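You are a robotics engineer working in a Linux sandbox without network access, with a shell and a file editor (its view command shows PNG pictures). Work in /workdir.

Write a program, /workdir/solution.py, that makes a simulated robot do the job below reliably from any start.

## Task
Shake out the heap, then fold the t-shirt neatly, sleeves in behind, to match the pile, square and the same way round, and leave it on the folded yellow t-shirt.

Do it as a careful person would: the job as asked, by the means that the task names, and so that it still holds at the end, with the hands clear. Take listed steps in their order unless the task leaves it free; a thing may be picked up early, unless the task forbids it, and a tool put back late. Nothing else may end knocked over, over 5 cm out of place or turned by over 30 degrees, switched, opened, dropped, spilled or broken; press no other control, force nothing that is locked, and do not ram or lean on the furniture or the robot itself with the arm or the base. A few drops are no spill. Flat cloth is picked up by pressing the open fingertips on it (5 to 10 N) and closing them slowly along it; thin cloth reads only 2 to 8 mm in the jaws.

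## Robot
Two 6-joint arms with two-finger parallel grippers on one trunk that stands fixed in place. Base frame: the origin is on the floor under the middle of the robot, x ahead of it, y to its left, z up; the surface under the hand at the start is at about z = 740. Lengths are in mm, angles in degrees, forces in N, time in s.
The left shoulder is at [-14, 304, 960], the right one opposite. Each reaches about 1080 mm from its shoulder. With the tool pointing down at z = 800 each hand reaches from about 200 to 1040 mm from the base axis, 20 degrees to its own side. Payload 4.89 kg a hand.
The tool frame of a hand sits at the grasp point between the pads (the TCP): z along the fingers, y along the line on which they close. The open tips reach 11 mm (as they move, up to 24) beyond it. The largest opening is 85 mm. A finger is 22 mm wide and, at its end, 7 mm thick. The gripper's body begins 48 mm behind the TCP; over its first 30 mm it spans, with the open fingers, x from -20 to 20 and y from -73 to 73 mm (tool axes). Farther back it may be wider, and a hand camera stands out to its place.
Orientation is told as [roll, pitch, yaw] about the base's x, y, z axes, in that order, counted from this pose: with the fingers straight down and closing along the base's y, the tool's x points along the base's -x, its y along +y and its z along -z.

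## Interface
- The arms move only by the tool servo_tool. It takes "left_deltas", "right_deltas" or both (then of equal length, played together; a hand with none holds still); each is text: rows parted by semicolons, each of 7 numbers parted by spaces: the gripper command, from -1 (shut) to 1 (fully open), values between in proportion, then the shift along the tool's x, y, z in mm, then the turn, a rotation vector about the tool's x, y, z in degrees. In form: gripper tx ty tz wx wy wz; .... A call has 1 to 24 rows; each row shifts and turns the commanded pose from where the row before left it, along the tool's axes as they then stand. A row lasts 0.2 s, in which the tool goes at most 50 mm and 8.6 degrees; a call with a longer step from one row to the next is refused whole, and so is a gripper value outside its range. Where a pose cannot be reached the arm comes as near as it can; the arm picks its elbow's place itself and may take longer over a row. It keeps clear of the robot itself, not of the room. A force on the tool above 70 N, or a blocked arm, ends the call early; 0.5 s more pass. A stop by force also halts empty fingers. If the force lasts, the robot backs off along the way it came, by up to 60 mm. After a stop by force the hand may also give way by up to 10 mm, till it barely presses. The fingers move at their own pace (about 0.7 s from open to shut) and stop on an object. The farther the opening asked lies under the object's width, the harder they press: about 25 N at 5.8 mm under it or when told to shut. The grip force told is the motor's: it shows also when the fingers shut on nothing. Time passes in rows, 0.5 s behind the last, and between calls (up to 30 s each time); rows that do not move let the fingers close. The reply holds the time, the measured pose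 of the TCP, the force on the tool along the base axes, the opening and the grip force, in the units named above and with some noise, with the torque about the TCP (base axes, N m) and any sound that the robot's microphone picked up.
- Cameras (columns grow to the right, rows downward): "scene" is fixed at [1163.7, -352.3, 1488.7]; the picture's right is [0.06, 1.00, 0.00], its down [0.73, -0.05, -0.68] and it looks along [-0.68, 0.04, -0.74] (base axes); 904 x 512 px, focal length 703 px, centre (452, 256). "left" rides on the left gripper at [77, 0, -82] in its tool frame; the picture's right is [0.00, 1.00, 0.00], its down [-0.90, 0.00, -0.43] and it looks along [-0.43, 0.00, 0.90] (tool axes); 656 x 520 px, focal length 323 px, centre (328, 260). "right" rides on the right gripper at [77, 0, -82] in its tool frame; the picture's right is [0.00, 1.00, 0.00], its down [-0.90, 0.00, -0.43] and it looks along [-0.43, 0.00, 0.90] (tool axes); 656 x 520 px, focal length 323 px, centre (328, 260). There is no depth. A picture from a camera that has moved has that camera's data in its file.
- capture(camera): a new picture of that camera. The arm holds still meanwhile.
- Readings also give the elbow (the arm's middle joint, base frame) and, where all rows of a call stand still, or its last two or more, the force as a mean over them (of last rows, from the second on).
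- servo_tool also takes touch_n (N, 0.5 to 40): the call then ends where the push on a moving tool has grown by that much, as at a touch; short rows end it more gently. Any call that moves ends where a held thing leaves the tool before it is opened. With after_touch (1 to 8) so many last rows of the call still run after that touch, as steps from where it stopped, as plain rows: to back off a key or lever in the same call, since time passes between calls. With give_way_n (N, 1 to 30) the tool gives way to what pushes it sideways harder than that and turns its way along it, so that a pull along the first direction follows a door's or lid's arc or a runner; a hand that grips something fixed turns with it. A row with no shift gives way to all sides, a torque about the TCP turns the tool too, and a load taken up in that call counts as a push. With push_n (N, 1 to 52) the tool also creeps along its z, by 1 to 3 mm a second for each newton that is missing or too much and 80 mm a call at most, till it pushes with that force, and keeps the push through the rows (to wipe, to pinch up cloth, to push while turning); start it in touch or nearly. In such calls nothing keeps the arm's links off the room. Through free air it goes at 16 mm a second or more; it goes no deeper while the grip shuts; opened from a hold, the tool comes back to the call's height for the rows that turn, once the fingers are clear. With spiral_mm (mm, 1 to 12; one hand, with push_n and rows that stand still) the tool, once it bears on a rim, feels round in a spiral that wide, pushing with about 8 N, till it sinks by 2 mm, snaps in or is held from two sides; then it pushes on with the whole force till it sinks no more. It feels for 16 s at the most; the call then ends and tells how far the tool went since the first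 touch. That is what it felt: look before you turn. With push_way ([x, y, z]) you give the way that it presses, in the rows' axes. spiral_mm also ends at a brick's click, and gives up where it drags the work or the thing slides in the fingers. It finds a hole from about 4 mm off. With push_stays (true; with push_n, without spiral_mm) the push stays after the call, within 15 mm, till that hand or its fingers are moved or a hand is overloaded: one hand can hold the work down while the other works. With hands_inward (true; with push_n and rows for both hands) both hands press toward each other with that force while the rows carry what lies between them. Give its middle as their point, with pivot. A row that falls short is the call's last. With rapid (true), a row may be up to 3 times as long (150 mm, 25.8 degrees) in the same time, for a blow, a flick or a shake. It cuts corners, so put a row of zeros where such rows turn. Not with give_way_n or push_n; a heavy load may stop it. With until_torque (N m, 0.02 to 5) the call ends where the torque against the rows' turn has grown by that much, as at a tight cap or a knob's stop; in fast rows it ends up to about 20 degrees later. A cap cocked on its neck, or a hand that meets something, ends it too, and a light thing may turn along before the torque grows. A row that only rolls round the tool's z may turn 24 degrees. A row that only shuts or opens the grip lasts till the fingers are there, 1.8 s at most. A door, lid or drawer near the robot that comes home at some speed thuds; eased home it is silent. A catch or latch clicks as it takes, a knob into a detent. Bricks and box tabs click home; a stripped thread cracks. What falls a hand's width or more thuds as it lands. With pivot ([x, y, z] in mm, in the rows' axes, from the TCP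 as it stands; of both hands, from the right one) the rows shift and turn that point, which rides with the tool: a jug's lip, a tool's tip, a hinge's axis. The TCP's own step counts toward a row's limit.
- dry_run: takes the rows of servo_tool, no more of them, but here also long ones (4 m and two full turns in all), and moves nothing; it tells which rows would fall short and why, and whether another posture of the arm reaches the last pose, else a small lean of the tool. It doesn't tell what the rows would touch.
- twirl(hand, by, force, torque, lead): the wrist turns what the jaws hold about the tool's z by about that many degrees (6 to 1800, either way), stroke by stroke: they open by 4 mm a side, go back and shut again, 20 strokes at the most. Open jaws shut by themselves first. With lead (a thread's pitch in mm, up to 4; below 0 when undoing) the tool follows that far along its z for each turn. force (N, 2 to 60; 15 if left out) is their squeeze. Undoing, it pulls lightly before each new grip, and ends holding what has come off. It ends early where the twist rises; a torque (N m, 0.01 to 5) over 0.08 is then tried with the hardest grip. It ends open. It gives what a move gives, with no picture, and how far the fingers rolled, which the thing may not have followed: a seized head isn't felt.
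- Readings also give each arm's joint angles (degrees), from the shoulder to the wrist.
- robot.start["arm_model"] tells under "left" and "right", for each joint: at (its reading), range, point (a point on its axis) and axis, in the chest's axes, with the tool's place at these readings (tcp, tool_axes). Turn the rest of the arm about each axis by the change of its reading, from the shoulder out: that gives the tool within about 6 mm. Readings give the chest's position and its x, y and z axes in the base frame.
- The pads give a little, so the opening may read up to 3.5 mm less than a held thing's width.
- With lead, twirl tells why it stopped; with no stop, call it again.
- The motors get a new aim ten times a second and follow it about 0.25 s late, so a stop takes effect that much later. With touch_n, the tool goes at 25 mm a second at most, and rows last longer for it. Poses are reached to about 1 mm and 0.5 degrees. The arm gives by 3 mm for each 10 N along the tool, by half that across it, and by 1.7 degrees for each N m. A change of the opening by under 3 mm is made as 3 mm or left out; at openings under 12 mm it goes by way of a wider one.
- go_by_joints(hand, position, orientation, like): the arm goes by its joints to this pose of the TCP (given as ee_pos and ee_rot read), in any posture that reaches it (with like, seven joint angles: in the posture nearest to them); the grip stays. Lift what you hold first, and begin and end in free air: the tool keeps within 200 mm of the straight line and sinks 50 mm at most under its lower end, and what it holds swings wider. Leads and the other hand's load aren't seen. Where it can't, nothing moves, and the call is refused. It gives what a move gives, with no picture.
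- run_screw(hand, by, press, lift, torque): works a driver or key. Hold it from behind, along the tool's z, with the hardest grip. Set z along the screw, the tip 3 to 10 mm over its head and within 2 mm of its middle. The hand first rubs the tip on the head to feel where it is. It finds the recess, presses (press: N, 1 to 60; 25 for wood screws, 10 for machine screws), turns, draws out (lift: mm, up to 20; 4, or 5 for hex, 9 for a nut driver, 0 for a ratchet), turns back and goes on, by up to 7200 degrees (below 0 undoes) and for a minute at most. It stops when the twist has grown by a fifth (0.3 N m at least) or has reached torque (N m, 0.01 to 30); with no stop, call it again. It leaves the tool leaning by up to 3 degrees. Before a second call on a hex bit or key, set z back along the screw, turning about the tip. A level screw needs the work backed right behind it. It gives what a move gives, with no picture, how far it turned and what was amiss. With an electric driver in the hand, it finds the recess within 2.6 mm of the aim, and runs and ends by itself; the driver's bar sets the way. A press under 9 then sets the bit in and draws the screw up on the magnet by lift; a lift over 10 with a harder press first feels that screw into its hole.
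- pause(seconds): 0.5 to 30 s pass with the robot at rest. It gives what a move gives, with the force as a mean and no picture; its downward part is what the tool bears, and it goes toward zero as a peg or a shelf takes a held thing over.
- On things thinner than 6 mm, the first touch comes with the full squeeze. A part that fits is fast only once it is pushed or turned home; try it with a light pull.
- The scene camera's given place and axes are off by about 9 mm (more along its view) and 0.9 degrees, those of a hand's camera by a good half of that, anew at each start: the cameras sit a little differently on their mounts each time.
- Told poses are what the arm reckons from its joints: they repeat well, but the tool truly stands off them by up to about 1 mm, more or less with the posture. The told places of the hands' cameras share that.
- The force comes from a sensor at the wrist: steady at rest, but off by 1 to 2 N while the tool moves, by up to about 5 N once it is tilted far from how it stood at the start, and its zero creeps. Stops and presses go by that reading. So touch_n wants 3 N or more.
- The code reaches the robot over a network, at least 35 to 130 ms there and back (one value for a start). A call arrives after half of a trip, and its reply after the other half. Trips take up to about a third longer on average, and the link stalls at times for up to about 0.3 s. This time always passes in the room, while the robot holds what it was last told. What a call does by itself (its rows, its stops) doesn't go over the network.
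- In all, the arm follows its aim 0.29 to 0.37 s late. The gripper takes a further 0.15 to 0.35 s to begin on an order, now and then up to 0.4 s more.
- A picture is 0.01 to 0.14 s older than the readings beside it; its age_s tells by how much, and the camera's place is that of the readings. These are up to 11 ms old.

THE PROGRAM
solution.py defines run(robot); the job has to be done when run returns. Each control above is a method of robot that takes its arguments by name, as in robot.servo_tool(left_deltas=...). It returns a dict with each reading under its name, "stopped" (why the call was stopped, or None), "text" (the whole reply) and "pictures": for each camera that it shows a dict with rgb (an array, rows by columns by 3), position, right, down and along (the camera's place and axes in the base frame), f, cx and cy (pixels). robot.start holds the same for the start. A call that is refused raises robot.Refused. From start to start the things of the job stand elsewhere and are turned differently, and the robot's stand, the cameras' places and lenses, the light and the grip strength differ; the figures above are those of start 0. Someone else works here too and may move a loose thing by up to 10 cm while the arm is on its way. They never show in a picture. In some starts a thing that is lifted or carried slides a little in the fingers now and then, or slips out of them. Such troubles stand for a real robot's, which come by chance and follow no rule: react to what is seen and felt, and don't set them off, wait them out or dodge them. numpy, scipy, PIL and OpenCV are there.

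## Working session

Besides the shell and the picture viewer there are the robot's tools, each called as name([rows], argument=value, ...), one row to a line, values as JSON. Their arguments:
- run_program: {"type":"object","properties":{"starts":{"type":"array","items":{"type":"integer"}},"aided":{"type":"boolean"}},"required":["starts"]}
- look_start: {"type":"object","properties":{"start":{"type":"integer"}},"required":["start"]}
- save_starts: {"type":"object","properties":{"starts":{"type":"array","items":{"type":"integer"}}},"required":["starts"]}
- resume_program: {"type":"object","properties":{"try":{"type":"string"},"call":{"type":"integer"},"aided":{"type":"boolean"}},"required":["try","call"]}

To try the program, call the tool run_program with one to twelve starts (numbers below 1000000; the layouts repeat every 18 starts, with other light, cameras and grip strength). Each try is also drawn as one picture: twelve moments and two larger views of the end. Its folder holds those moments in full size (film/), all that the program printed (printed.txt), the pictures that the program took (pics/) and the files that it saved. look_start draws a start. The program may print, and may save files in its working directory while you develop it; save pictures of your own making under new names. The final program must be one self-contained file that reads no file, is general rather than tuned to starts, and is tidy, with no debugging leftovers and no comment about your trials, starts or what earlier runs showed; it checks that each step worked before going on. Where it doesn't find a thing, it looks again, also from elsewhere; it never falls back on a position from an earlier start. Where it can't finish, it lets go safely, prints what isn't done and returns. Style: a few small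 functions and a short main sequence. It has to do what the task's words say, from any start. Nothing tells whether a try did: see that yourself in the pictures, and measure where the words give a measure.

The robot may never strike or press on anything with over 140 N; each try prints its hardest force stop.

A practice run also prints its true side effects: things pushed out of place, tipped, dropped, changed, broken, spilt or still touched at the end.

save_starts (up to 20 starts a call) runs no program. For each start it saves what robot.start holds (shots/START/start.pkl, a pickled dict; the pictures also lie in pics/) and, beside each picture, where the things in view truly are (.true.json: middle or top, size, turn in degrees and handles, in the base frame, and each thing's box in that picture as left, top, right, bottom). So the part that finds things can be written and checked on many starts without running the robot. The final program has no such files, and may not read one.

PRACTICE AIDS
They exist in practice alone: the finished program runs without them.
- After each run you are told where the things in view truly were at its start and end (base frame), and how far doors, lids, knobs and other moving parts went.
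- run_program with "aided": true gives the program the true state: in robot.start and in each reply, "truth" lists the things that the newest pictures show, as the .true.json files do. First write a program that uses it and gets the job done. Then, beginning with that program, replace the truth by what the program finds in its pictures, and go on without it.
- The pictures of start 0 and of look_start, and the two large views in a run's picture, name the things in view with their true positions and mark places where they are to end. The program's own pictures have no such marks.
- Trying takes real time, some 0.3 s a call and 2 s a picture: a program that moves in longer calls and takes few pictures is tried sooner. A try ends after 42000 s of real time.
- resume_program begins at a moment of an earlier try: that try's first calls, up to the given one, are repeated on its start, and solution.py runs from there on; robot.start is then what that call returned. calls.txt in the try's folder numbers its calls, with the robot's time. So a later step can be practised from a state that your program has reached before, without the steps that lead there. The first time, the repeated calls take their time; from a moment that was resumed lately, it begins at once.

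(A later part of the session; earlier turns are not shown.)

```bash
cd /workdir; ls runs | tail -14; for d in runs/024*; do echo "== $d"; grep -E "SHIRT|TRUE hem" $d/log.txt | grep -B1 SHIRT | grep -v '^--' | cut -c1-170 | paste - - | cut -c1-220; done
```

```text
023_start8
023_start9
024_start0
024_start1
024_start12
024_start13
024_start14
024_start15
024_start16
024_start17
024_start2
024_start3
024_start4
024_start5
== runs/024_start0
      TRUE hem [[268.0, 37.0, 2.0], [214.0, 30.0, 1.0]] slv [[161.0, 131.0, 1.0], [259.0, -47.0, 1.0]] neck [111.0, 55.0, 4.0] open 0.2 top 98	SHIRT A29 hem0.0 side0.0 top0.78    
      TRUE hem [[207.0, -29.0, 39.0], [326.0, -65.0, 1.0]] slv [[343.0, -89.0, 17.0], [120.0, 157.0, 18.0]] neck [163.0, -2.0, 20.0] open 0.34 top 50	SHIRT A50 hem0.0 side0.0 top0.56    
      TRUE hem [[364.0, 36.0, 5.0], [137.0, 172.0, 21.0]] slv [[86.0, 168.0, 41.0], [348.0, -141.0, 7.0]] neck [144.0, 15.0, 2.0] open 0.4 top 45	SHIRT A59 hem0.0 side0.0 top0.17    
      TRUE hem [[293.0, -59.0, 6.0], [404.0, -203.0, 3.0]] slv [[303.0, -179.0, 5.0], [100.0, 194.0, 12.0]] neck [212.0, -18.0, 13.0] open 0.42 top 47	SHIRT A62 hem0.0 side0.2 top0.00 UP272   
      TRUE hem [[300.0, -81.0, 9.0], [573.0, -69.0, 16.0]] slv [[336.0, -210.0, 1.0], [142.0, 198.0, 19.0]] neck [155.0, -30.0, 2.0] open 0.62 top 26	SHIRT A93 hem0.0 side0.0 top0.89   NECK 
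      TRUE hem [[85.0, -74.0, 2.0], [342.0, -249.0, 3.0]] slv [[560.0, -52.0, 12.0], [145.0, 179.0, 3.0]] neck [321.0, 16.0, 7.0] open 0.71 top 35	SHIRT A106 hem1.0 side0.9 top0.00  HEM  
      TRUE hem [[64.0, -184.0, 2.0], [369.0, -219.0, 6.0]] slv [[414.0, 106.0, 1.0], [3.0, 126.0, 8.0]] neck [245.0, 211.0, 2.0] open 0.92 top 38	SHIRT A141 hem0.9 side1.0 top1.00 UP1428 HEM NECK FLAT
      TRUE hem [[261.0, -40.0, 21.0], [111.0, 205.0, 21.0]] slv [[312.0, -61.0, 5.0], [228.0, -270.0, 3.0]] neck [406.0, -92.0, 4.0] open 0.5 top 38	SHIRT A73 hem0.0 side0.0 top0.50    
      TRUE hem [[243.0, 42.0, 2.0], [99.0, 217.0, 6.0]] slv [[110.0, -127.0, 2.0], [536.0, 80.0, 8.0]] neck [373.0, -117.0, 2.0] open 0.7 top 39	SHIRT A104 hem0.0 side0.0 top0.94 UP1288  NECK 
      TRUE hem [[227.0, 32.0, 2.0], [102.0, 211.0, 2.0]] slv [[47.0, -123.0, 3.0], [514.0, 1.0, 8.0]] neck [307.0, -151.0, 2.0] open 0.73 top 27	SHIRT A109 hem0.0 side0.2 top1.00 UP1292  NECK 
      TRUE hem [[341.0, -227.0, 3.0], [81.0, -50.0, 4.0]] slv [[187.0, 184.0, 17.0], [550.0, -48.0, 9.0]] neck [317.0, -10.0, 6.0] open 0.65 top 36	SHIRT A95 hem1.0 side0.8 top0.00 UP136 HEM  
      TRUE hem [[380.0, -226.0, 7.0], [67.0, -190.0, 5.0]] slv [[35.0, 152.0, 18.0], [398.0, 105.0, 8.0]] neck [270.0, 206.0, 3.0] open 0.93 top 30	SHIRT A141 hem0.9 side0.8 top1.00  HEM NECK FLAT
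      TRUE hem [[380.0, -226.0, 7.0], [67.0, -190.0, 5.0]] slv [[35.0, 152.0, 18.0], [398.0, 105.0, 8.0]] neck [270.0, 206.0, 3.0] open 0.93 top 30	SHIRT A142 hem0.9 side0.8 top1.00  HEM NECK FLAT
== runs/024_start1
      TRUE hem [[267.0, 34.0, 3.0], [213.0, 28.0, 2.0]] slv [[161.0, 128.0, 2.0], [257.0, -50.0, 2.0]] neck [110.0, 53.0, 5.0] open 0.2 top 99	SHIRT A29 hem0.0 side0.0 top0.78    
      TRUE hem [[234.0, -13.0, 36.0], [328.0, -62.0, 3.0]] slv [[344.0, -84.0, 8.0], [101.0, 141.0, 14.0]] neck [182.0, 19.0, 33.0] open 0.36 top 44	SHIRT A53 hem0.0 side0.0 top0.67    
      TRUE hem [[318.0, 11.0, 23.0], [126.0, 169.0, 14.0]] slv [[135.0, 153.0, 24.0], [414.0, -111.0, 4.0]] neck [310.0, 121.0, 6.0] open 0.45 top 57	SHIRT A67 hem0.0 side0.0 top1.00    
      TRUE hem [[348.0, 103.0, 3.0], [170.0, 195.0, 18.0]] slv [[139.0, 236.0, 16.0], [517.0, -34.0, 8.0]] neck [295.0, 70.0, 2.0] open 0.29 top 52	SHIRT A40 hem0.0 side0.0 top1.00    
      TRUE hem [[221.0, -16.0, 3.0], [375.0, -198.0, 3.0]] slv [[293.0, -129.0, 2.0], [118.0, 172.0, 16.0]] neck [254.0, 42.0, 3.0] open 0.36 top 50	SHIRT A52 hem0.0 side0.0 top0.89    
      TRUE hem [[299.0, -77.0, 15.0], [558.0, -48.0, 3.0]] slv [[323.0, -180.0, 8.0], [140.0, 158.0, 22.0]] neck [150.0, 11.0, 6.0] open 0.56 top 34	SHIRT A84 hem0.0 side0.0 top0.72    
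      TRUE hem [[289.0, -18.0, 44.0], [111.0, 166.0, 31.0]] slv [[313.0, -18.0, 7.0], [316.0, -207.0, 35.0]] neck [360.0, -136.0, 15.0] open 0.34 top 50	SHIRT A49 hem0.0 side0.0 top0.00    
      TRUE hem [[292.0, 57.0, 3.0], [127.0, 185.0, 16.0]] slv [[146.0, -61.0, 5.0], [564.0, -40.0, 22.0]] neck [402.0, -101.0, 3.0] open 0.49 top 33	SHIRT A72 hem0.0 side0.0 top0.94 UP56  NECK 
      TRUE hem [[223.0, 30.0, 3.0], [65.0, 168.0, 16.0]] slv [[61.0, -70.0, 10.0], [486.0, -84.0, 24.0]] neck [314.0, -130.0, 3.0] open 0.48 top 33	SHIRT A69 hem0.0 side0.0 top1.00   NECK 
      TRUE hem [[328.0, -226.0, 3.0], [105.0, -68.0, 2.0]] slv [[133.0, 170.0, 11.0], [552.0, -32.0, 21.0]] neck [333.0, 17.0, 7.0] open 0.7 top 36	SHIRT A104 hem0.8 side0.9 top0.00  HEM  
      TRUE hem [[356.0, -214.0, 3.0], [75.0, -196.0, 8.0]] slv [[-22.0, 85.0, 3.0], [354.0, 86.0, 2.0]] neck [202.0, 192.0, 5.0] open 0.87 top 34	SHIRT A134 hem0.9 side0.8 top1.00  HEM NECK FLAT
      TRUE hem [[356.0, -214.0, 3.0], [75.0, -196.0, 8.0]] slv [[-22.0, 85.0, 3.0], [354.0, 86.0, 2.0]] neck [202.0, 192.0, 5.0] open 0.87 top 34	SHIRT A136 hem0.8 side0.8 top1.00  HEM NECK FLAT
== runs/024_start12
      TRUE hem [[265.0, 41.0, 2.0], [211.0, 35.0, 1.0]] slv [[158.0, 135.0, 1.0], [256.0, -42.0, 1.0]] neck [108.0, 59.0, 4.0] open 0.2 top 98	SHIRT A29 hem0.0 side0.0 top0.78    
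      TRUE hem [[167.0, -11.0, 2.0], [382.0, -80.0, 2.0]] slv [[329.0, -131.0, 3.0], [121.0, 156.0, 19.0]] neck [173.0, 17.0, 2.0] open 0.36 top 50	SHIRT A53 hem0.0 side0.0 top0.00    
      TRUE hem [[428.0, -137.0, 2.0], [353.0, -28.0, 14.0]] slv [[104.0, 221.0, 16.0], [306.0, -178.0, 6.0]] neck [259.0, 38.0, 29.0] open 0.39 top 55	SHIRT A57 hem0.0 side0.0 top0.67    
      TRUE hem [[534.0, -14.0, 4.0], [306.0, -41.0, 1.0]] slv [[107.0, 206.0, 4.0], [320.0, -168.0, 9.0]] neck [116.0, -7.0, 2.0] open 0.58 top 32	SHIRT A88 hem0.0 side0.0 top0.89 UP1088  NECK 
      TRUE hem [[352.0, -215.0, 2.0], [119.0, -111.0, 2.0]] slv [[100.0, 191.0, 9.0], [531.0, -29.0, 19.0]] neck [281.0, 29.0, 7.0] open 0.68 top 34	SHIRT A101 hem0.8 side0.8 top0.00  HEM  
      TRUE hem [[271.0, -251.0, 2.0], [57.0, -116.0, 2.0]] slv [[74.0, 182.0, 7.0], [489.0, -61.0, 18.0]] neck [241.0, 10.0, 9.0] open 0.69 top 29	SHIRT A103 hem0.9 side0.9 top0.00  HEM  
      TRUE hem [[353.0, -206.0, 2.0], [69.0, -186.0, 2.0]] slv [[39.0, 113.0, 1.0], [463.0, 48.0, 8.0]] neck [253.0, 191.0, 3.0] open 0.9 top 34	SHIRT A138 hem0.2 side0.8 top1.00  HEM NECK FLAT
      TRUE hem [[353.0, -206.0, 2.0], [69.0, -186.0, 2.0]] slv [[39.0, 113.0, 1.0], [463.0, 48.0, 8.0]] neck [253.0, 191.0, 3.0] open 0.9 top 34	SHIRT A139 hem0.2 side0.8 top1.00  HEM NECK FLAT
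== runs/024_start13
      TRUE hem [[138.0, 44.0, 2.0], [194.0, 50.0, 1.0]] slv [[245.0, -50.0, 1.0], [149.0, 127.0, 1.0]] neck [295.0, 24.0, 4.0] open 0.2 top 98	SHIRT A29 hem0.0 side0.0 top0.72    
      TRUE hem [[295.0, -0.0, 2.0], [306.0, -123.0, 2.0]] slv [[354.0, -179.0, 5.0], [132.0, 141.0, 8.0]] neck [313.0, 5.0, 2.0] open 0.37 top 47	SHIRT A53 hem0.0 side0.0 top0.78 UP436   
      TRUE hem [[302.0, -215.0, 2.0], [351.0, 39.0, 7.0]] slv [[122.0, 173.0, 30.0], [342.0, -178.0, 1.0]] neck [289.0, 70.0, 2.0] open 0.42 top 38	SHIRT A61 hem0.0 side0.0 top0.61    
      TRUE hem [[541.0, -44.0, 21.0], [326.0, -2.0, 2.0]] slv [[114.0, 199.0, 48.0], [293.0, -190.0, 7.0]] neck [117.0, 4.0, 2.0] open 0.61 top 52	SHIRT A90 hem0.0 side0.0 top1.00 UP1128  NECK 
      TRUE hem [[366.0, -206.0, 8.0], [77.0, -76.0, 2.0]] slv [[101.0, 227.0, 7.0], [498.0, -16.0, 6.0]] neck [282.0, 66.0, 6.0] open 0.68 top 39	SHIRT A101 hem1.0 side0.8 top0.00  HEM  
      TRUE hem [[373.0, -218.0, 2.0], [72.0, -200.0, 4.0]] slv [[42.0, 128.0, 1.0], [404.0, 94.0, 1.0]] neck [242.0, 206.0, 4.0] open 0.92 top 33	SHIRT A142 hem0.7 side1.0 top1.00  HEM NECK FLAT
      TRUE hem [[373.0, -218.0, 2.0], [72.0, -200.0, 4.0]] slv [[42.0, 128.0, 1.0], [404.0, 94.0, 1.0]] neck [242.0, 206.0, 4.0] open 0.92 top 33	SHIRT A143 hem0.6 side1.0 top1.00  HEM NECK FLAT
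== runs/024_start14
      TRUE hem [[270.0, 37.0, 3.0], [216.0, 30.0, 2.0]] slv [[163.0, 131.0, 2.0], [261.0, -47.0, 2.0]] neck [113.0, 55.0, 5.0] open 0.2 top 99	SHIRT A29 hem0.0 side0.0 top0.78 UP8   
      TRUE hem [[214.0, -33.0, 43.0], [335.0, -64.0, 2.0]] slv [[354.0, -83.0, 17.0], [119.0, 150.0, 17.0]] neck [171.0, -11.0, 21.0] open 0.34 top 54	SHIRT A50 hem0.0 side0.0 top0.78    
      TRUE hem [[368.0, 71.0, 16.0], [129.0, 172.0, 24.0]] slv [[100.0, 153.0, 53.0], [341.0, -150.0, 9.0]] neck [137.0, 9.0, 2.0] open 0.43 top 53	SHIRT A63 hem0.0 side0.0 top0.33    
      TRUE hem [[246.0, -108.0, 4.0], [416.0, -96.0, 3.0]] slv [[360.0, -131.0, 4.0], [110.0, 189.0, 30.0]] neck [202.0, -25.0, 3.0] open 0.36 top 44	SHIRT A53 hem0.0 side0.0 top0.22    
      TRUE hem [[350.0, -76.0, 16.0], [548.0, -55.0, 3.0]] slv [[293.0, -239.0, 2.0], [180.0, 139.0, 31.0]] neck [145.0, -28.0, 3.0] open 0.68 top 36	SHIRT A102 hem0.0 side0.0 top1.00   NECK 
      TRUE hem [[81.0, -91.0, 5.0], [311.0, -210.0, 12.0]] slv [[514.0, -26.0, 13.0], [176.0, 225.0, 13.0]] neck [270.0, 44.0, 8.0] open 0.66 top 37	SHIRT A98 hem0.9 side0.6 top0.00 UP312 HEM  
      TRUE hem [[286.0, -8.0, 23.0], [128.0, 179.0, 35.0]] slv [[307.0, -56.0, 26.0], [327.0, -210.0, 15.0]] neck [374.0, -112.0, 14.0] open 0.39 top 42	SHIRT A56 hem0.8 side0.0 top0.00 UP148   
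      TRUE hem [[237.0, -29.0, 7.0], [124.0, 204.0, 18.0]] slv [[122.0, -81.0, 7.0], [505.0, -35.0, 17.0]] neck [386.0, -102.0, 3.0] open 0.58 top 36	SHIRT A86 hem0.0 side0.0 top0.94   NECK 
      TRUE hem [[181.0, -48.0, 7.0], [91.0, 194.0, 19.0]] slv [[61.0, -85.0, 7.0], [450.0, -80.0, 18.0]] neck [321.0, -131.0, 3.0] open 0.58 top 36	SHIRT A86 hem0.0 side0.0 top0.94   NECK 
      TRUE hem [[321.0, -204.0, 14.0], [80.0, -62.0, 4.0]] slv [[109.0, 172.0, 12.0], [506.0, 50.0, 15.0]] neck [301.0, 27.0, 13.0] open 0.66 top 37	SHIRT A99 hem0.8 side0.7 top0.00  HEM  
      TRUE hem [[376.0, -213.0, 11.0], [97.0, -190.0, 5.0]] slv [[23.0, 84.0, 4.0], [391.0, 125.0, 3.0]] neck [225.0, 186.0, 4.0] open 0.87 top 33	SHIRT A132 hem0.2 side0.9 top0.33  HEM NECK FLAT
      TRUE hem [[376.0, -213.0, 11.0], [97.0, -190.0, 5.0]] slv [[23.0, 84.0, 4.0], [391.0, 125.0, 3.0]] neck [225.0, 186.0, 4.0] open 0.87 top 33	SHIRT A133 hem0.7 side0.9 top0.33  HEM NECK FLAT
== runs/024_start15
      TRUE hem [[269.0, 34.0, 2.0], [215.0, 28.0, 1.0]] slv [[164.0, 127.0, 1.0], [259.0, -50.0, 1.0]] neck [112.0, 53.0, 4.0] open 0.2 top 98	SHIRT A28 hem0.0 side0.0 top0.78    
      TRUE hem [[231.0, -17.0, 29.0], [338.0, -57.0, 1.0]] slv [[345.0, -83.0, 10.0], [131.0, 159.0, 10.0]] neck [180.0, 6.0, 18.0] open 0.36 top 37	SHIRT A52 hem0.0 side0.0 top0.61    
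      TRUE hem [[293.0, -35.0, 19.0], [123.0, 172.0, 16.0]] slv [[126.0, 164.0, 39.0], [406.0, -127.0, 10.0]] neck [308.0, 107.0, 2.0] open 0.46 top 40	SHIRT A67 hem0.0 side0.0 top0.94    
      TRUE hem [[363.0, 136.0, 2.0], [166.0, 188.0, 29.0]] slv [[144.0, 229.0, 7.0], [537.0, -28.0, 1.0]] neck [324.0, 73.0, 1.0] open 0.33 top 49	SHIRT A47 hem0.0 side0.0 top0.00    
      TRUE hem [[230.0, -21.0, 2.0], [371.0, -202.0, 3.0]] slv [[276.0, -190.0, 1.0], [115.0, 161.0, 12.0]] neck [233.0, 37.0, 2.0] open 0.35 top 51	SHIRT A50 hem0.0 side0.0 top0.61    
      TRUE hem [[257.0, -54.0, 12.0], [511.0, -10.0, 10.0]] slv [[297.0, -175.0, 9.0], [125.0, 204.0, 25.0]] neck [107.0, 2.0, 3.0] open 0.59 top 47	SHIRT A87 hem0.0 side0.0 top0.94   NECK 
      TRUE hem [[59.0, -58.0, 2.0], [317.0, -234.0, 6.0]] slv [[544.0, -32.0, 15.0], [172.0, 188.0, 5.0]] neck [303.0, 35.0, 6.0] open 0.71 top 36	SHIRT A105 hem1.0 side0.9 top0.00  HEM  
      TRUE hem [[65.0, -191.0, 2.0], [374.0, -222.0, 9.0]] slv [[468.0, 79.0, 5.0], [27.0, 131.0, 1.0]] neck [247.0, 206.0, 2.0] open 0.91 top 26	SHIRT A139 hem1.0 side1.0 top1.00 UP1176 HEM NECK FLAT
      TRUE hem [[300.0, 16.0, 17.0], [106.0, 169.0, 38.0]] slv [[271.0, -85.0, 10.0], [287.0, -259.0, 3.0]] neck [407.0, -80.0, 21.0] open 0.45 top 54	SHIRT A65 hem0.0 side0.0 top0.67    
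      TRUE hem [[294.0, 26.0, 2.0], [153.0, 197.0, 15.0]] slv [[128.0, -84.0, 4.0], [577.0, -62.0, 19.0]] neck [384.0, -140.0, 2.0] open 0.58 top 35	SHIRT A84 hem0.0 side0.0 top0.72 UP764   
      TRUE hem [[239.0, -26.0, 3.0], [297.0, -194.0, 2.0]] slv [[355.0, -190.0, 17.0], [55.0, 174.0, 26.0]] neck [274.0, 43.0, 9.0] open 0.38 top 46	SHIRT A54 hem0.0 side0.0 top0.78    
      TRUE hem [[406.0, -162.0, 19.0], [322.0, -7.0, 2.0]] slv [[128.0, 229.0, 17.0], [333.0, -69.0, 1.0]] neck [243.0, 118.0, 3.0] open 0.41 top 37	SHIRT A58 hem0.0 side0.0 top0.72 UP236   
== runs/024_start16
      TRUE hem [[267.0, 31.0, 3.0], [212.0, 25.0, 2.0]] slv [[160.0, 126.0, 2.0], [256.0, -52.0, 2.0]] neck [110.0, 50.0, 5.0] open 0.2 top 99	SHIRT A29 hem0.0 side0.0 top0.78    
      TRUE hem [[223.0, -20.0, 30.0], [333.0, -61.0, 3.0]] slv [[325.0, -92.0, 18.0], [108.0, 158.0, 19.0]] neck [165.0, 7.0, 23.0] open 0.35 top 51	SHIRT A52 hem0.0 side0.0 top0.67    
      TRUE hem [[348.0, 18.0, 3.0], [124.0, 182.0, 13.0]] slv [[114.0, 178.0, 47.0], [357.0, -161.0, 8.0]] neck [265.0, 75.0, 5.0] open 0.37 top 48	SHIRT A54 hem0.0 side0.0 top0.00    
      TRUE hem [[398.0, 141.0, 3.0], [136.0, 155.0, 39.0]] slv [[105.0, 190.0, 13.0], [526.0, -50.0, 10.0]] neck [341.0, 130.0, 3.0] open 0.34 top 52	SHIRT A49 hem0.0 side0.0 top0.00    
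      TRUE hem [[205.0, -50.0, 2.0], [413.0, -139.0, 4.0]] slv [[311.0, -176.0, 2.0], [101.0, 197.0, 15.0]] neck [208.0, 32.0, 2.0] open 0.36 top 47	SHIRT A53 hem0.0 side0.0 top0.17    
      TRUE hem [[286.0, -80.0, 10.0], [523.0, -56.0, 3.0]] slv [[306.0, -222.0, 12.0], [108.0, 195.0, 2.0]] neck [123.0, -39.0, 3.0] open 0.63 top 36	SHIRT A95 hem0.0 side0.0 top0.67    
      TRUE hem [[230.0, -35.0, 44.0], [98.0, 165.0, 28.0]] slv [[289.0, -90.0, 34.0], [281.0, -77.0, 3.0]] neck [304.0, -196.0, 24.0] open 0.32 top 54	SHIRT A46 hem0.0 side0.0 top0.06    
      TRUE hem [[371.0, -117.0, 15.0], [297.0, -151.0, 3.0]] slv [[305.0, 101.0, 4.0], [209.0, 34.0, 27.0]] neck [113.0, 180.0, 30.0] open 0.42 top 44	SHIRT A63 hem0.1 side0.0 top0.00    
      TRUE hem [[199.0, 64.0, 18.0], [111.0, 175.0, 21.0]] slv [[271.0, -3.0, 2.0], [349.0, -40.0, 5.0]] neck [364.0, -158.0, 36.0] open 0.36 top 52	SHIRT A55 hem0.0 side0.0 top0.89    
      TRUE hem [[158.0, 19.0, 3.0], [142.0, 107.0, 5.0]] slv [[375.0, 40.0, 2.0], [427.0, -99.0, 2.0]] neck [540.0, -56.0, 33.0] open 0.43 top 50	SHIRT A65 hem0.0 side0.0 top0.00    
      TRUE hem [[319.0, -189.0, 13.0], [286.0, -193.0, 17.0]] slv [[199.0, 74.0, 2.0], [217.0, 93.0, 2.0]] neck [73.0, 173.0, 17.0] open 0.36 top 45	SHIRT A52 hem0.0 side0.0 top0.00    
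      TRUE hem [[119.0, 176.0, 30.0], [104.0, 168.0, 28.0]] slv [[349.0, -34.0, 3.0], [301.0, 51.0, 9.0]] neck [274.0, -178.0, 3.0] open 0.4 top 42	SHIRT A60 hem0.0 side0.0 top0.00    
      TRUE hem [[334.0, -137.0, 3.0], [306.0, -85.0, 3.0]] slv [[257.0, 143.0, 23.0], [225.0, -20.0, 33.0]] neck [141.0, 192.0, 30.0] open 0.34 top 57	SHIRT A50 hem0.0 side0.0 top0.00    
== runs/024_start17
      TRUE hem [[264.0, 35.0, 2.0], [210.0, 29.0, 1.0]] slv [[158.0, 129.0, 1.0], [254.0, -48.0, 1.0]] neck [107.0, 54.0, 4.0] open 0.2 top 98	SHIRT A29 hem0.0 side0.0 top0.78    
      TRUE hem [[223.0, -25.0, 36.0], [334.0, -66.0, 2.0]] slv [[341.0, -93.0, 17.0], [123.0, 157.0, 24.0]] neck [170.0, 0.0, 14.0] open 0.35 top 49	SHIRT A51 hem0.0 side0.0 top0.78    
      TRUE hem [[373.0, 47.0, 3.0], [141.0, 168.0, 22.0]] slv [[125.0, 161.0, 45.0], [356.0, -143.0, 1.0]] neck [180.0, 41.0, 2.0] open 0.39 top 54	SHIRT A57 hem0.0 side0.0 top0.00    
      TRUE hem [[250.0, -104.0, 2.0], [419.0, -129.0, 2.0]] slv [[378.0, -165.0, 1.0], [113.0, 192.0, 26.0]] neck [219.0, 0.0, 2.0] open 0.38 top 42	SHIRT A55 hem0.0 side0.0 top0.00    
      TRUE hem [[64.0, -99.0, 2.0], [366.0, -209.0, 8.0]] slv [[515.0, -21.0, 7.0], [95.0, 202.0, 11.0]] neck [288.0, 39.0, 6.0] open 0.72 top 30	SHIRT A107 hem0.6 side1.0 top0.00  HEM  
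      TRUE hem [[385.0, -223.0, 4.0], [426.0, 87.0, 7.0]] slv [[197.0, 183.0, 8.0], [40.0, -165.0, 9.0]] neck [201.0, -54.0, 6.0] open 0.69 top 44	SHIRT A104 hem0.7 side0.9 top0.00  HEM  
      TRUE hem [[357.0, -235.0, 2.0], [430.0, 79.0, 7.0]] slv [[202.0, 191.0, 8.0], [29.0, -114.0, 13.0]] neck [194.0, -43.0, 6.0] open 0.69 top 45	SHIRT A104 hem1.0 side0.8 top0.00  HEM  
      TRUE hem [[388.0, -224.0, 2.0], [421.0, 32.0, 2.0]] slv [[167.0, 117.0, 1.0], [59.0, -207.0, 8.0]] neck [164.0, 14.0, 7.0] open 0.72 top 34	SHIRT A108 hem0.5 side0.8 top0.00 UP628 HEM  
      TRUE hem [[95.0, 209.0, 36.0], [256.0, -34.0, 24.0]] slv [[300.0, -143.0, 1.0], [301.0, -10.0, 32.0]] neck [334.0, -158.0, 25.0] open 0.34 top 56	SHIRT A49 hem0.0 side0.0 top0.06    
      TRUE hem [[76.0, 217.0, 12.0], [197.0, -11.0, 2.0]] slv [[484.0, -65.0, 12.0], [234.0, -42.0, 1.0]] neck [462.0, -22.0, 24.0] open 0.38 top 37	SHIRT A55 hem0.0 side0.0 top0.61    
      TRUE hem [[298.0, -247.0, 5.0], [316.0, -71.0, 21.0]] slv [[126.0, 127.0, 23.0], [346.0, -74.0, 1.0]] neck [209.0, 133.0, 2.0] open 0.39 top 41	SHIRT A56 hem0.0 side0.0 top0.00    
      TRUE hem [[539.0, -49.0, 9.0], [339.0, 1.0, 3.0]] slv [[130.0, 130.0, 28.0], [276.0, -98.0, 1.0]] neck [144.0, 129.0, 2.0] open 0.41 top 44	SHIRT A58 hem0.0 side0.0 top0.22 UP72   
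== runs/024_start2
      TRUE hem [[141.0, 52.0, 3.0], [197.0, 59.0, 2.0]] slv [[250.0, -40.0, 2.0], [152.0, 136.0, 2.0]] neck [299.0, 35.0, 5.0] open 0.2 top 99	SHIRT A28 hem0.0 side0.0 top0.72    
      TRUE hem [[348.0, 25.0, 13.0], [294.0, -197.0, 3.0]] slv [[400.0, -202.0, 12.0], [131.0, 145.0, 3.0]] neck [348.0, 37.0, 14.0] open 0.5 top 36	SHIRT A73 hem0.0 side0.0 top0.89 UP1392  NECK 
      TRUE hem [[59.0, -51.0, 4.0], [295.0, -205.0, 3.0]] slv [[543.0, -33.0, 16.0], [136.0, 186.0, 4.0]] neck [360.0, 87.0, 3.0] open 0.69 top 48	SHIRT A101 hem1.0 side0.9 top0.00 UP488 HEM  
      TRUE hem [[255.0, -33.0, 39.0], [107.0, 181.0, 18.0]] slv [[310.0, -61.0, 28.0], [342.0, -176.0, 3.0]] neck [351.0, -146.0, 12.0] open 0.36 top 43	SHIRT A50 hem0.0 side0.0 top0.00 UP408   
      TRUE hem [[289.0, -134.0, 3.0], [417.0, -110.0, 15.0]] slv [[108.0, -141.0, 2.0], [177.0, 99.0, 25.0]] neck [51.0, 104.0, 3.0] open 0.55 top 34	SHIRT A79 hem0.0 side0.0 top0.72    
      TRUE hem [[314.0, -81.0, 3.0], [499.0, 8.0, 15.0]] slv [[246.0, -61.0, 2.0], [102.0, 75.0, 23.0]] neck [80.0, 129.0, 4.0] open 0.45 top 37	SHIRT A65 hem0.0 side0.0 top0.11    
      TRUE hem [[150.0, 62.0, 3.0], [96.0, 180.0, 30.0]] slv [[204.0, -38.0, 2.0], [373.0, -47.0, 2.0]] neck [294.0, -194.0, 9.0] open 0.42 top 42	SHIRT A60 hem0.0 side0.0 top0.06 UP996   
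      TRUE hem [[194.0, 7.0, 3.0], [114.0, 180.0, 9.0]] slv [[228.0, -69.0, 9.0], [509.0, -66.0, 3.0]] neck [487.0, -32.0, 12.0] open 0.42 top 38	SHIRT A60 hem0.7 side0.0 top0.00 UP148   
      TRUE hem [[274.0, 13.0, 6.0], [358.0, -175.0, 4.0]] slv [[262.0, 9.0, 19.0], [184.0, 169.0, 17.0]] neck [141.0, 152.0, 20.0] open 0.32 top 55	SHIRT A45 hem0.0 side0.0 top0.00 UP936   
      TRUE hem [[325.0, 6.0, 33.0], [94.0, 203.0, 15.0]] slv [[315.0, 25.0, 2.0], [337.0, -200.0, 2.0]] neck [364.0, -109.0, 3.0] open 0.33 top 51	SHIRT A46 hem0.0 side0.0 top0.61    
      TRUE hem [[287.0, 4.0, 3.0], [144.0, 196.0, 13.0]] slv [[139.0, -101.0, 3.0], [549.0, -56.0, 7.0]] neck [398.0, -132.0, 3.0] open 0.57 top 38	SHIRT A83 hem0.0 side0.0 top0.89 UP856  NECK 
      TRUE hem [[217.0, -23.0, 3.0], [92.0, 182.0, 13.0]] slv [[52.0, -109.0, 9.0], [474.0, -110.0, 9.0]] neck [307.0, -164.0, 3.0] open 0.56 top 39	SHIRT A80 hem0.0 side0.0 top0.94 UP832  NECK 
== runs/024_start3
      TRUE hem [[265.0, 44.0, 3.0], [211.0, 37.0, 2.0]] slv [[157.0, 137.0, 2.0], [256.0, -39.0, 2.0]] neck [108.0, 61.0, 5.0] open 0.2 top 99	SHIRT A30 hem0.0 side0.0 top0.78    
      TRUE hem [[228.0, -18.0, 36.0], [335.0, -60.0, 2.0]] slv [[346.0, -86.0, 18.0], [123.0, 151.0, 13.0]] neck [172.0, 5.0, 21.0] open 0.35 top 50	SHIRT A52 hem0.0 side0.0 top0.61    
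      TRUE hem [[336.0, 8.0, 14.0], [115.0, 160.0, 18.0]] slv [[109.0, 169.0, 42.0], [370.0, -155.0, 11.0]] neck [272.0, 80.0, 5.0] open 0.34 top 54	SHIRT A51 hem0.0 side0.0 top0.72    
      TRUE hem [[342.0, 158.0, 3.0], [119.0, 200.0, 20.0]] slv [[85.0, 209.0, 28.0], [495.0, -13.0, 2.0]] neck [287.0, 131.0, 3.0] open 0.32 top 54	SHIRT A46 hem0.0 side0.0 top0.00    
      TRUE hem [[228.0, -30.0, 2.0], [398.0, -212.0, 7.0]] slv [[294.0, -173.0, 2.0], [82.0, 143.0, 30.0]] neck [236.0, 32.0, 3.0] open 0.41 top 37	SHIRT A60 hem0.0 side0.0 top0.00    
      TRUE hem [[280.0, -62.0, 9.0], [528.0, -10.0, 10.0]] slv [[315.0, -176.0, 11.0], [94.0, 190.0, 26.0]] neck [120.0, -5.0, 4.0] open 0.59 top 33	SHIRT A89 hem0.0 side0.0 top0.89   NECK 
      TRUE hem [[74.0, -53.0, 6.0], [335.0, -205.0, 3.0]] slv [[500.0, -14.0, 12.0], [100.0, 199.0, 25.0]] neck [282.0, 68.0, 11.0] open 0.64 top 38	SHIRT A98 hem1.0 side0.8 top0.00  HEM  
      TRUE hem [[80.0, -196.0, 12.0], [379.0, -224.0, 14.0]] slv [[484.0, 100.0, 11.0], [35.0, 103.0, 6.0]] neck [248.0, 200.0, 4.0] open 0.92 top 29	SHIRT A143 hem0.9 side0.6 top0.72 UP1544 HEM NECK FLAT
      TRUE hem [[300.0, -1.0, 14.0], [93.0, 175.0, 37.0]] slv [[276.0, -89.0, 6.0], [311.0, -254.0, 8.0]] neck [438.0, -71.0, 19.0] open 0.47 top 37	SHIRT A71 hem0.0 side0.0 top0.67    
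      TRUE hem [[267.0, 78.0, 2.0], [89.0, 210.0, 15.0]] slv [[119.0, -87.0, 9.0], [535.0, -53.0, 8.0]] neck [381.0, -110.0, 3.0] open 0.56 top 39	SHIRT A84 hem0.0 side0.0 top0.94 UP736  NECK 
      TRUE hem [[238.0, 65.0, 3.0], [82.0, 219.0, 14.0]] slv [[67.0, -81.0, 6.0], [491.0, -94.0, 8.0]] neck [326.0, -128.0, 3.0] open 0.55 top 39	SHIRT A82 hem0.0 side0.0 top0.94 UP692  NECK 
      TRUE hem [[232.0, 54.0, 3.0], [72.0, 197.0, 14.0]] slv [[62.0, -94.0, 5.0], [491.0, -99.0, 3.0]] neck [324.0, -138.0, 3.0] open 0.56 top 39	SHIRT A83 hem0.0 side0.0 top0.89 UP772  NECK 
      TRUE hem [[342.0, -199.0, 4.0], [49.0, -85.0, 3.0]] slv [[131.0, 174.0, 13.0], [462.0, -41.0, 4.0]] neck [309.0, -3.0, 7.0] open 0.62 top 39	SHIRT A92 hem1.0 side0.7 top0.00  HEM  
      TRUE hem [[377.0, -222.0, 12.0], [69.0, -210.0, 11.0]] slv [[5.0, 131.0, 8.0], [401.0, 125.0, 3.0]] neck [250.0, 200.0, 4.0] open 0.94 top 23	SHIRT A144 hem0.9 side0.8 top0.78  HEM NECK FLAT
      TRUE hem [[377.0, -222.0, 12.0], [69.0, -210.0, 11.0]] slv [[5.0, 131.0, 8.0], [401.0, 125.0, 3.0]] neck [250.0, 200.0, 4.0] open 0.94 top 23	SHIRT A146 hem0.9 side0.8 top0.50  HEM NECK FLAT
== runs/024_start4
      TRUE hem [[143.0, 45.0, 2.0], [198.0, 51.0, 1.0]] slv [[250.0, -49.0, 1.0], [154.0, 128.0, 1.0]] neck [300.0, 25.0, 4.0] open 0.2 top 98	SHIRT A29 hem0.0 side0.0 top0.67    
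      TRUE hem [[246.0, -15.0, 2.0], [343.0, -226.0, 2.0]] slv [[405.0, -167.0, 7.0], [128.0, 143.0, 7.0]] neck [285.0, -11.0, 2.0] open 0.41 top 45	SHIRT A61 hem0.0 side0.0 top0.72 UP144   
      TRUE hem [[274.0, -49.0, 15.0], [527.0, -59.0, 2.0]] slv [[317.0, -188.0, 1.0], [187.0, 123.0, 14.0]] neck [133.0, -8.0, 8.0] open 0.59 top 37	SHIRT A89 hem0.0 side0.1 top0.67    
      TRUE hem [[311.0, 13.0, 42.0], [80.0, 185.0, 32.0]] slv [[297.0, 21.0, 1.0], [295.0, -163.0, 1.0]] neck [342.0, -146.0, 14.0] open 0.33 top 56	SHIRT A49 hem0.0 side0.0 top0.00    
      TRUE hem [[399.0, -121.0, 7.0], [376.0, -159.0, 9.0]] slv [[190.0, -44.0, 1.0], [230.0, 6.0, 44.0]] neck [110.0, 155.0, 19.0] open 0.46 top 55	SHIRT A69 hem0.0 side0.0 top0.22    
      TRUE hem [[467.0, -62.0, 6.0], [370.0, -145.0, 18.0]] slv [[152.0, 0.0, 1.0], [239.0, 4.0, 29.0]] neck [134.0, 185.0, 16.0] open 0.49 top 41	SHIRT A72 hem0.0 side0.0 top0.00    
      TRUE hem [[130.0, 129.0, 16.0], [271.0, 33.0, 16.0]] slv [[323.0, -212.0, 23.0], [230.0, -69.0, 1.0]] neck [391.0, -146.0, 13.0] open 0.37 top 55	SHIRT A53 hem0.0 side0.0 top0.22    
      TRUE hem [[167.0, 158.0, 30.0], [314.0, 72.0, 2.0]] slv [[577.0, -48.0, 9.0], [161.0, -145.0, 6.0]] neck [420.0, -141.0, 7.0] open 0.61 top 42	SHIRT A93 hem0.5 side0.5 top0.00  HEM  
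      TRUE hem [[71.0, -192.0, 18.0], [66.0, -12.0, 2.0]] slv [[251.0, 117.0, 1.0], [384.0, -207.0, 8.0]] neck [412.0, 49.0, 3.0] open 0.76 top 36	SHIRT A115 hem0.0 side0.0 top1.00   NECK 
      TRUE hem [[75.0, -196.0, 21.0], [57.0, -23.0, 2.0]] slv [[121.0, 74.0, 11.0], [407.0, -141.0, 9.0]] neck [295.0, 95.0, 2.0] open 0.63 top 54	SHIRT A95 hem0.0 side0.0 top0.67    
      TRUE hem [[305.0, -209.0, 6.0], [68.0, -124.0, 2.0]] slv [[54.0, 202.0, 2.0], [447.0, 21.0, 1.0]] neck [249.0, 170.0, 6.0] open 0.76 top 30	SHIRT A115 hem0.9 side0.9 top0.00  HEM NECK 
      TRUE hem [[334.0, -216.0, 4.0], [62.0, -190.0, 2.0]] slv [[35.0, 138.0, 1.0], [408.0, 102.0, 6.0]] neck [190.0, 209.0, 4.0] open 0.9 top 35	SHIRT A140 hem0.8 side0.9 top1.00  HEM NECK FLAT
      TRUE hem [[334.0, -216.0, 4.0], [62.0, -190.0, 2.0]] slv [[35.0, 138.0, 1.0], [408.0, 102.0, 6.0]] neck [190.0, 209.0, 4.0] open 0.9 top 35	SHIRT A141 hem0.6 side0.9 top1.00  HEM NECK FLAT
== runs/024_start5
      TRUE hem [[269.0, 29.0, 2.0], [214.0, 23.0, 1.0]] slv [[162.0, 124.0, 1.0], [258.0, -54.0, 1.0]] neck [112.0, 49.0, 4.0] open 0.2 top 98	SHIRT A29 hem0.0 side0.0 top0.72 UP8   
      TRUE hem [[188.0, -37.0, 34.0], [322.0, -66.0, 1.0]] slv [[342.0, -95.0, 15.0], [123.0, 157.0, 11.0]] neck [157.0, -7.0, 10.0] open 0.34 top 48	SHIRT A51 hem0.0 side0.0 top0.67    
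      TRUE hem [[337.0, -211.0, 2.0], [342.0, -31.0, 27.0]] slv [[72.0, 190.0, 40.0], [354.0, -121.0, 1.0]] neck [135.0, -13.0, 2.0] open 0.46 top 45	SHIRT A68 hem0.0 side0.0 top0.00    
      TRUE hem [[566.0, -57.0, 7.0], [373.0, 7.0, 2.0]] slv [[108.0, 180.0, 9.0], [317.0, -189.0, 4.0]] neck [147.0, 2.0, 2.0] open 0.59 top 31	SHIRT A87 hem0.0 side0.0 top0.94 UP1160  NECK 
      TRUE hem [[333.0, -225.0, 5.0], [82.0, -49.0, 2.0]] slv [[99.0, 136.0, 8.0], [509.0, -39.0, 9.0]] neck [279.0, 55.0, 15.0] open 0.63 top 35	SHIRT A94 hem1.0 side0.6 top0.00  HEM  
      TRUE hem [[376.0, -222.0, 8.0], [61.0, -188.0, 6.0]] slv [[72.0, 170.0, 5.0], [390.0, 113.0, 1.0]] neck [240.0, 211.0, 2.0] open 0.91 top 25	SHIRT A140 hem0.4 side0.9 top1.00  HEM NECK FLAT
      TRUE hem [[376.0, -222.0, 8.0], [61.0, -188.0, 6.0]] slv [[72.0, 170.0, 5.0], [390.0, 113.0, 1.0]] neck [240.0, 211.0, 2.0] open 0.91 top 25	SHIRT A142 hem0.0 side0.9 top1.00  HEM NECK FLAT
```

```bash
cd /workdir; cat dev/t11.py; cat dev/sc2.py; cat dev/sum.sh
```

```text
import glob,pickle,re,sys,numpy as np
from multiprocessing import Pool
nm=__name__; __name__='x'; exec(open('/workdir/dev/big.py').read()); exec(''.join(open(f).read() for f in sorted(glob.glob('/workdir/src/*.py')))); __name__=nm
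def one(f):
    v,d=load(f); c,p,_=colour_maps(v); c&=MAP_POINTS[...,1]<265; b=blobs(c,3000)
    if not b or area(b[0])<68000 or not d['truth']: return
    s=Shirt(b[0],p,c,(0,0)); 
    if not s.shows_hem():
        s2=Shirt(b[0],p,c,way(62))
        if s2.shows_hem(): s=s2
    if s.lies_flat() or not (s.shows_hem() or s.shows('top')>.55): return
    o,ax=d['frame']; t=[t for t in d['truth'] if 'printed' in t['name']][0]; C=(np.array(t['own_corners'])-o)@ax
    u=s.own(C[:,:2])[:,0]; sign=np.sign(u[0]-u[1]) if s.shows_hem() else np.sign(u[2]-u[3])
    return f,'HEM' if s.shows_hem() else 'NECK',sign,area(s.printed),area(s.printed&(s.depth<-30)),s.pose,round(s.shows('top'),2)
R=[r for r in Pool(4).map(one,sorted(glob.glob('runs/02[0-3]_start*/k*spread.pkl'))) if r]
pickle.dump(R,open('/tmp/states.pkl','wb'))
for k in ('HEM','NECK'):
  for sg in (-1,1): print(k,sg,[(int(r[3]),int(r[4])) for r in R if r[1]==k and r[2]==sg])
#!/usr/bin/env python3
# sc2.py out cols half run... : scene peeks cropped round the pile
import sys,glob,json,pickle,cv2,numpy as np
A=sys.argv; ims=[]
for r in A[4:]:
    j=json.load(open(sorted(glob.glob(r+'/pics/*scene*.json'))[0])); d=pickle.load(open(sorted(glob.glob(r+'/k*find-pile.pkl'))[-1],'rb')); o,ax=d['frame']
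    c=np.mean(d['lines'][0][:4],0)
    for f in sorted(glob.glob(r+'/s[0-9]*.jpg')):
        if 'done' in f: continue
        P=o+ax@(np.r_[160,40,140] if 'lifted' in f else np.r_[c,170 if 'above' in f else 80]); v=P-np.array(j['position']); z=v@j['along']; px=j['cx']+j['f']*v@j['right']/z; py=j['cy']+j['f']*v@j['down']/z; h=float(A[3])*j['f']/z; k=200/h
        im=cv2.warpAffine(cv2.imread(f),np.array([[k,0,200-k*px],[0,k,200-k*py]]),(400,400),flags=cv2.INTER_CUBIC); cv2.putText(im,r[-2:]+f.split('/')[-1],(3,14),0,.5,(0,0,255),1); ims.append(im)
n=int(A[2])
while len(ims)%n: ims.append(ims[0]*0)
cv2.imwrite(A[1],np.vstack([np.hstack(ims[i:i+n]) for i in range(0,len(ims),n)]))
#!/bin/bash
for d in $(ls -dv runs/$1_start*); do echo "== $d $(grep VARIANT $d/log.txt)"; grep "TROUBLE\|WOULD\|^   #" $d/log.txt | grep -v "rows [12] took" | cut -c1-230; (grep "STACK.*fold_in_half" $d/log.txt | tail -1; grep "STACK.*\(see_packet\|flaws\)" $d/log.txt) | sed "s/STACK .*'\]//"; grep -A2 "^rest\|^leftout\|^done\|^patted" $d/log.txt | grep ONPILE | sed 's/.*neck/   neck/'; done
```

```bash
cd /workdir; dev/sum.sh 024 | cut -c1-200; python3 dev/sc2.py dev/v.png 5 170 runs/024_start1 runs/024_start5 runs/024_start13 runs/024_start4
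```

```text
== runs/024_start0 VARIANT 50 15 [-1, 1]
 [155.  -10.9] 90.3 [174.3 434.3] out 6 print 0.0  W [-85  68] [-83  84] [-89  89] [-84  83] [-80  76]
 [164.2  15.4] -101.8 [174.7 232.6] out 12 print 1704.0 [  6.  -53.4] W [-93  99] [-92  90] [-87  87] [-84  83] [-84  75]
 [177.4 370.2] 12.2 [203.5 229.6] out 6 print 1552.0 [  1.8 -54.7] W [-91  85] [-94  94] [-101  102] [-105  104] [-105  107]
   neck [86, 7, 5] corners [[-116, 68, 30], [-111, -84, 26], [82, -89, 22], [76, 89, 26]] thick 45.0
   neck [84, 7, 5] corners [[-111, 74, 22], [-111, -87, 22], [82, -90, 21], [76, 89, 25]] thick 45.0
   neck [86, 8, 6] corners [[-125, 70, 21], [-111, -88, 21], [83, -90, 18], [78, 90, 23]] thick 44.0
== runs/024_start1 VARIANT 72 15 [-1, 1]
 [160.2 -27.7] 90.8 [175.8 430.1] out 8 print 0.0  W [-82  61] [-82  83] [-88  88] [-83  84] [-79  83]
 [166.2   5.6] -88.5 [174.5 237.6] out 11 print 1732.0 [  3.3 -45.3] W [-97  92] [-90  90] [-87  87] [-81  82] [-78  76]
 [204.5 359.7] 8.7 [195.6 238.3] out 6 print 1596.0 [  4.7 -48.1] W [-92  88] [-95  96] [-98 100] [-101  103] [-99  90]
   neck [74, -13, 1] corners [[-108, 80, 28], [-115, -88, 27], [66, -99, -1], [68, 78, 11]] thick 55.0
   neck [74, -13, 1] corners [[-108, 80, 28], [-115, -90, 22], [66, -99, -1], [68, 78, 11]] thick 54.0
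   neck [74, -13, 1] corners [[-121, 79, 25], [-113, -92, 11], [66, -99, -1], [68, 79, 11]] thick 51.0
== runs/024_start2 VARIANT 50 32 [-1, 1]
== runs/024_start3 VARIANT 72 32 [-1, 1]
TROUBLE Missed the fingers caught too little cloth ['pinch', 'take_two', 'lay_by_corners', 'spread']
 [157.3 -12.1] 90.3 [175.3 439.9] out 4 print 0.0  W [-83  68] [-85  80] [-89  91] [-85  82] [-85  72]
 [148.5  11.7] -90.9 [177.7 240.7] out 7 print 1692.0 [ 10.7 -51.5] W [-96  96] [-90  90] [-88  89] [-85  86] [-73  78]
 [199.2 383.3] -9.6 [190.1 233.1] out 6 print 1568.0 [ 11.7 -49.9] W [-93  87] [-92  93] [-95  95] [-98  97] [-96  96]
   neck [84, -12, 2] corners [[-114, -85, 24], [92, -88, 7], [73, 91, 8], [-108, 81, 26]] thick 49.0
   neck [85, -12, 2] corners [[-113, -88, 11], [93, -89, 7], [74, 90, 8], [-107, 81, 27]] thick 50.0
   neck [85, -12, 2] corners [[-114, -87, 10], [93, -89, 7], [75, 90, 7], [-119, 79, 11]] thick 46.0
== runs/024_start4 VARIANT 50 15 [1, -1]
TROUBLE Trouble it is too large, it overhangs the pile, it is creased ['attempt', 'keep_trying', 'run', 'run']
 [158.1  -3. ] 89.9 [187.9 437.9] out 10 print 0.0  W [-81  84] [-87  92] [-94  94] [-84  90] [-69  90]
 [158.8  10.7] -95.5 [190.9 235.3] out 7 print 1556.0 [-12.2 -53.5] W [-102  101] [-99  98] [-92  94] [-89  94] [-98  68]
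 [192.3 356.1] 5.4 [208.5 220.4] out 13 print 1256.0 [-11.6 -61.9] W [-98  97] [-97  99] [-104  104] [-110  115] [-114  104]
   neck [83, -11, 1] corners [[-102, 85, 13], [-119, -87, 30], [69, -106, 19], [92, 98, 13]] thick 51.0
   neck [84, -10, 1] corners [[-101, 86, 13], [-117, -91, 20], [70, -105, 18], [92, 98, 13]] thick 48.0
   neck [84, -10, 1] corners [[-106, 85, 17], [-115, -93, 15], [71, -106, 16], [92, 98, 12]] thick 48.0
== runs/024_start5 VARIANT 72 15 [1, -1]
TROUBLE Trouble it is creased ['attempt', 'keep_trying', 'run', 'run']
 [153.  -4.] 90.0 [178. 436.] out 8 print 0.0  W [-81  63] [-79  78] [-90  89] [-89  87] [-79  75]
 [157.8   6.8] -90.5 [174.  230.3] out 12 print 1772.0 [ -1.1 -58.2] W [-99  97] [-93  93] [-85  85] [-80  78] [-77  79]
 [205.2 365.6] 18.3 [206.6 236. ] out 5 print 1464.0 [ -5.2 -63.1] W [-99  87] [-103  101] [-103  105] [-104  106] [-98  84]
   neck [57, -16, 1] corners [[-122, 87, 19], [-121, -88, 20], [44, -109, -5], [58, 81, 16]] thick 52.0
   neck [61, -15, 1] corners [[-124, 87, 18], [-125, -89, 20], [49, -108, -9], [59, 84, 14]] thick 43.0
== runs/024_start12 VARIANT 50 32 [1, -1]
TROUBLE Trouble it is creased ['attempt', 'keep_trying', 'run', 'run']
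 [156.3 -20.8] 89.7 [176.1 430.2] out 6 print 0.0  W [-77  65] [-84  84] [-87  90] [-83  83] [-83  79]
 [157.2   1.5] -89.3 [178.1 241.9] out 11 print 1908.0 [  1.9 -46.8] W [-97  97] [-93  93] [-89  88] [-81  81] [-77  73]
 [229.1 416.8] -12.6 [206.4 229.9] out 10 print 1532.0 [ -0.8 -44.9] W [-96  93] [-100  102] [-110  103] [-110  104] [-92 103]
   neck [70, 1, 5] corners [[-118, -91, 21], [74, -106, 5], [45, 92, -6], [-113, 74, 34]] thick 56.0
   neck [70, 1, 5] corners [[-123, -93, 11], [74, -106, 4], [44, 94, -6], [-113, 74, 34]] thick 56.0
   neck [70, 1, 5] corners [[-124, -92, 8], [74, -106, 4], [45, 93, -6], [-120, 77, 23]] thick 57.0
   neck [72, 0, 1] corners [[-125, -95, 7], [73, -107, 2], [46, 93, -6], [-121, 78, 20]] thick 52.0
== runs/024_start13 VARIANT 72 32 [1, -1]
 [159.6  -0.6] 90.8 [175.2 434.9] out 11 print 0.0  W [-78  79] [-84  87] [-89  88] [-83  84] [-76  77]
 [156.7   8.6] -90.9 [173.5 250.1] out 10 print 1804.0 [  1.4 -44.7] W [-92  95] [-86  90] [-86  86] [-82  83] [-74  56]
 [185.  397.1] -3.5 [191.7 235.8] out 3 print 1504.0 [ -3.3 -44.2] W [-97  89] [-95  95] [-96  98] [-98  95] [-95  97]
   neck [102, 14, 1] corners [[-107, -85, 30], [109, -76, 10], [81, 101, 8], [-108, 74, 35]] thick 48.0
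   neck [102, 14, 1] corners [[-104, -91, 26], [109, -76, 10], [80, 100, 8], [-108, 74, 35]] thick 48.0
   neck [102, 14, 1] corners [[-105, -91, 19], [109, -79, 8], [81, 101, 4], [-119, 74, 24]] thick 37.0
   neck [101, 12, 1] corners [[-106, -92, 17], [110, -80, 8], [81, 101, 1], [-118, 73, 25]] thick 33.0
== runs/024_start14 VARIANT 50 15 [-1, 1]
TROUBLE Trouble it is too large, it overhangs the pile, it is creased ['attempt', 'keep_trying', 'run', 'run']
 [156.8 -28.7] 91.1 [184.3 423.6] out 11 print 0.0  W [-76  73] [-88  89] [-93  93] [-85  89] [-84  81]
 [164.9   6.1] -95.8 [193.1 225.7] out 8 print 1256.0 [ -2.  -43.8] W [-99 104] [-98  95] [-96  99] [-94  96] [-83  87]
 [208.6 403.1] -16.2 [215.3 229.9] out 9 print 1512.0 [  5.8 -49.9] W [-104   92] [-108  109] [-113  109] [-113  109] [-96  92]
   neck [85, -19, 1] corners [[-114, -87, 27], [93, -74, 7], [89, 69, 21], [-118, 82, 16]] thick 49.0
   neck [85, -19, 1] corners [[-113, -93, 19], [93, -74, 6], [89, 69, 21], [-118, 82, 16]] thick 49.0
   neck [84, -20, 1] corners [[-113, -95, 17], [94, -75, 4], [91, 71, 16], [-121, 85, 4]] thick 44.0
== runs/024_start15 VARIANT 72 15 [1, -1]
== runs/024_start16 VARIANT 50 32 [1, -1]
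== runs/024_start17 VARIANT 72 32 [-1, 1]
```

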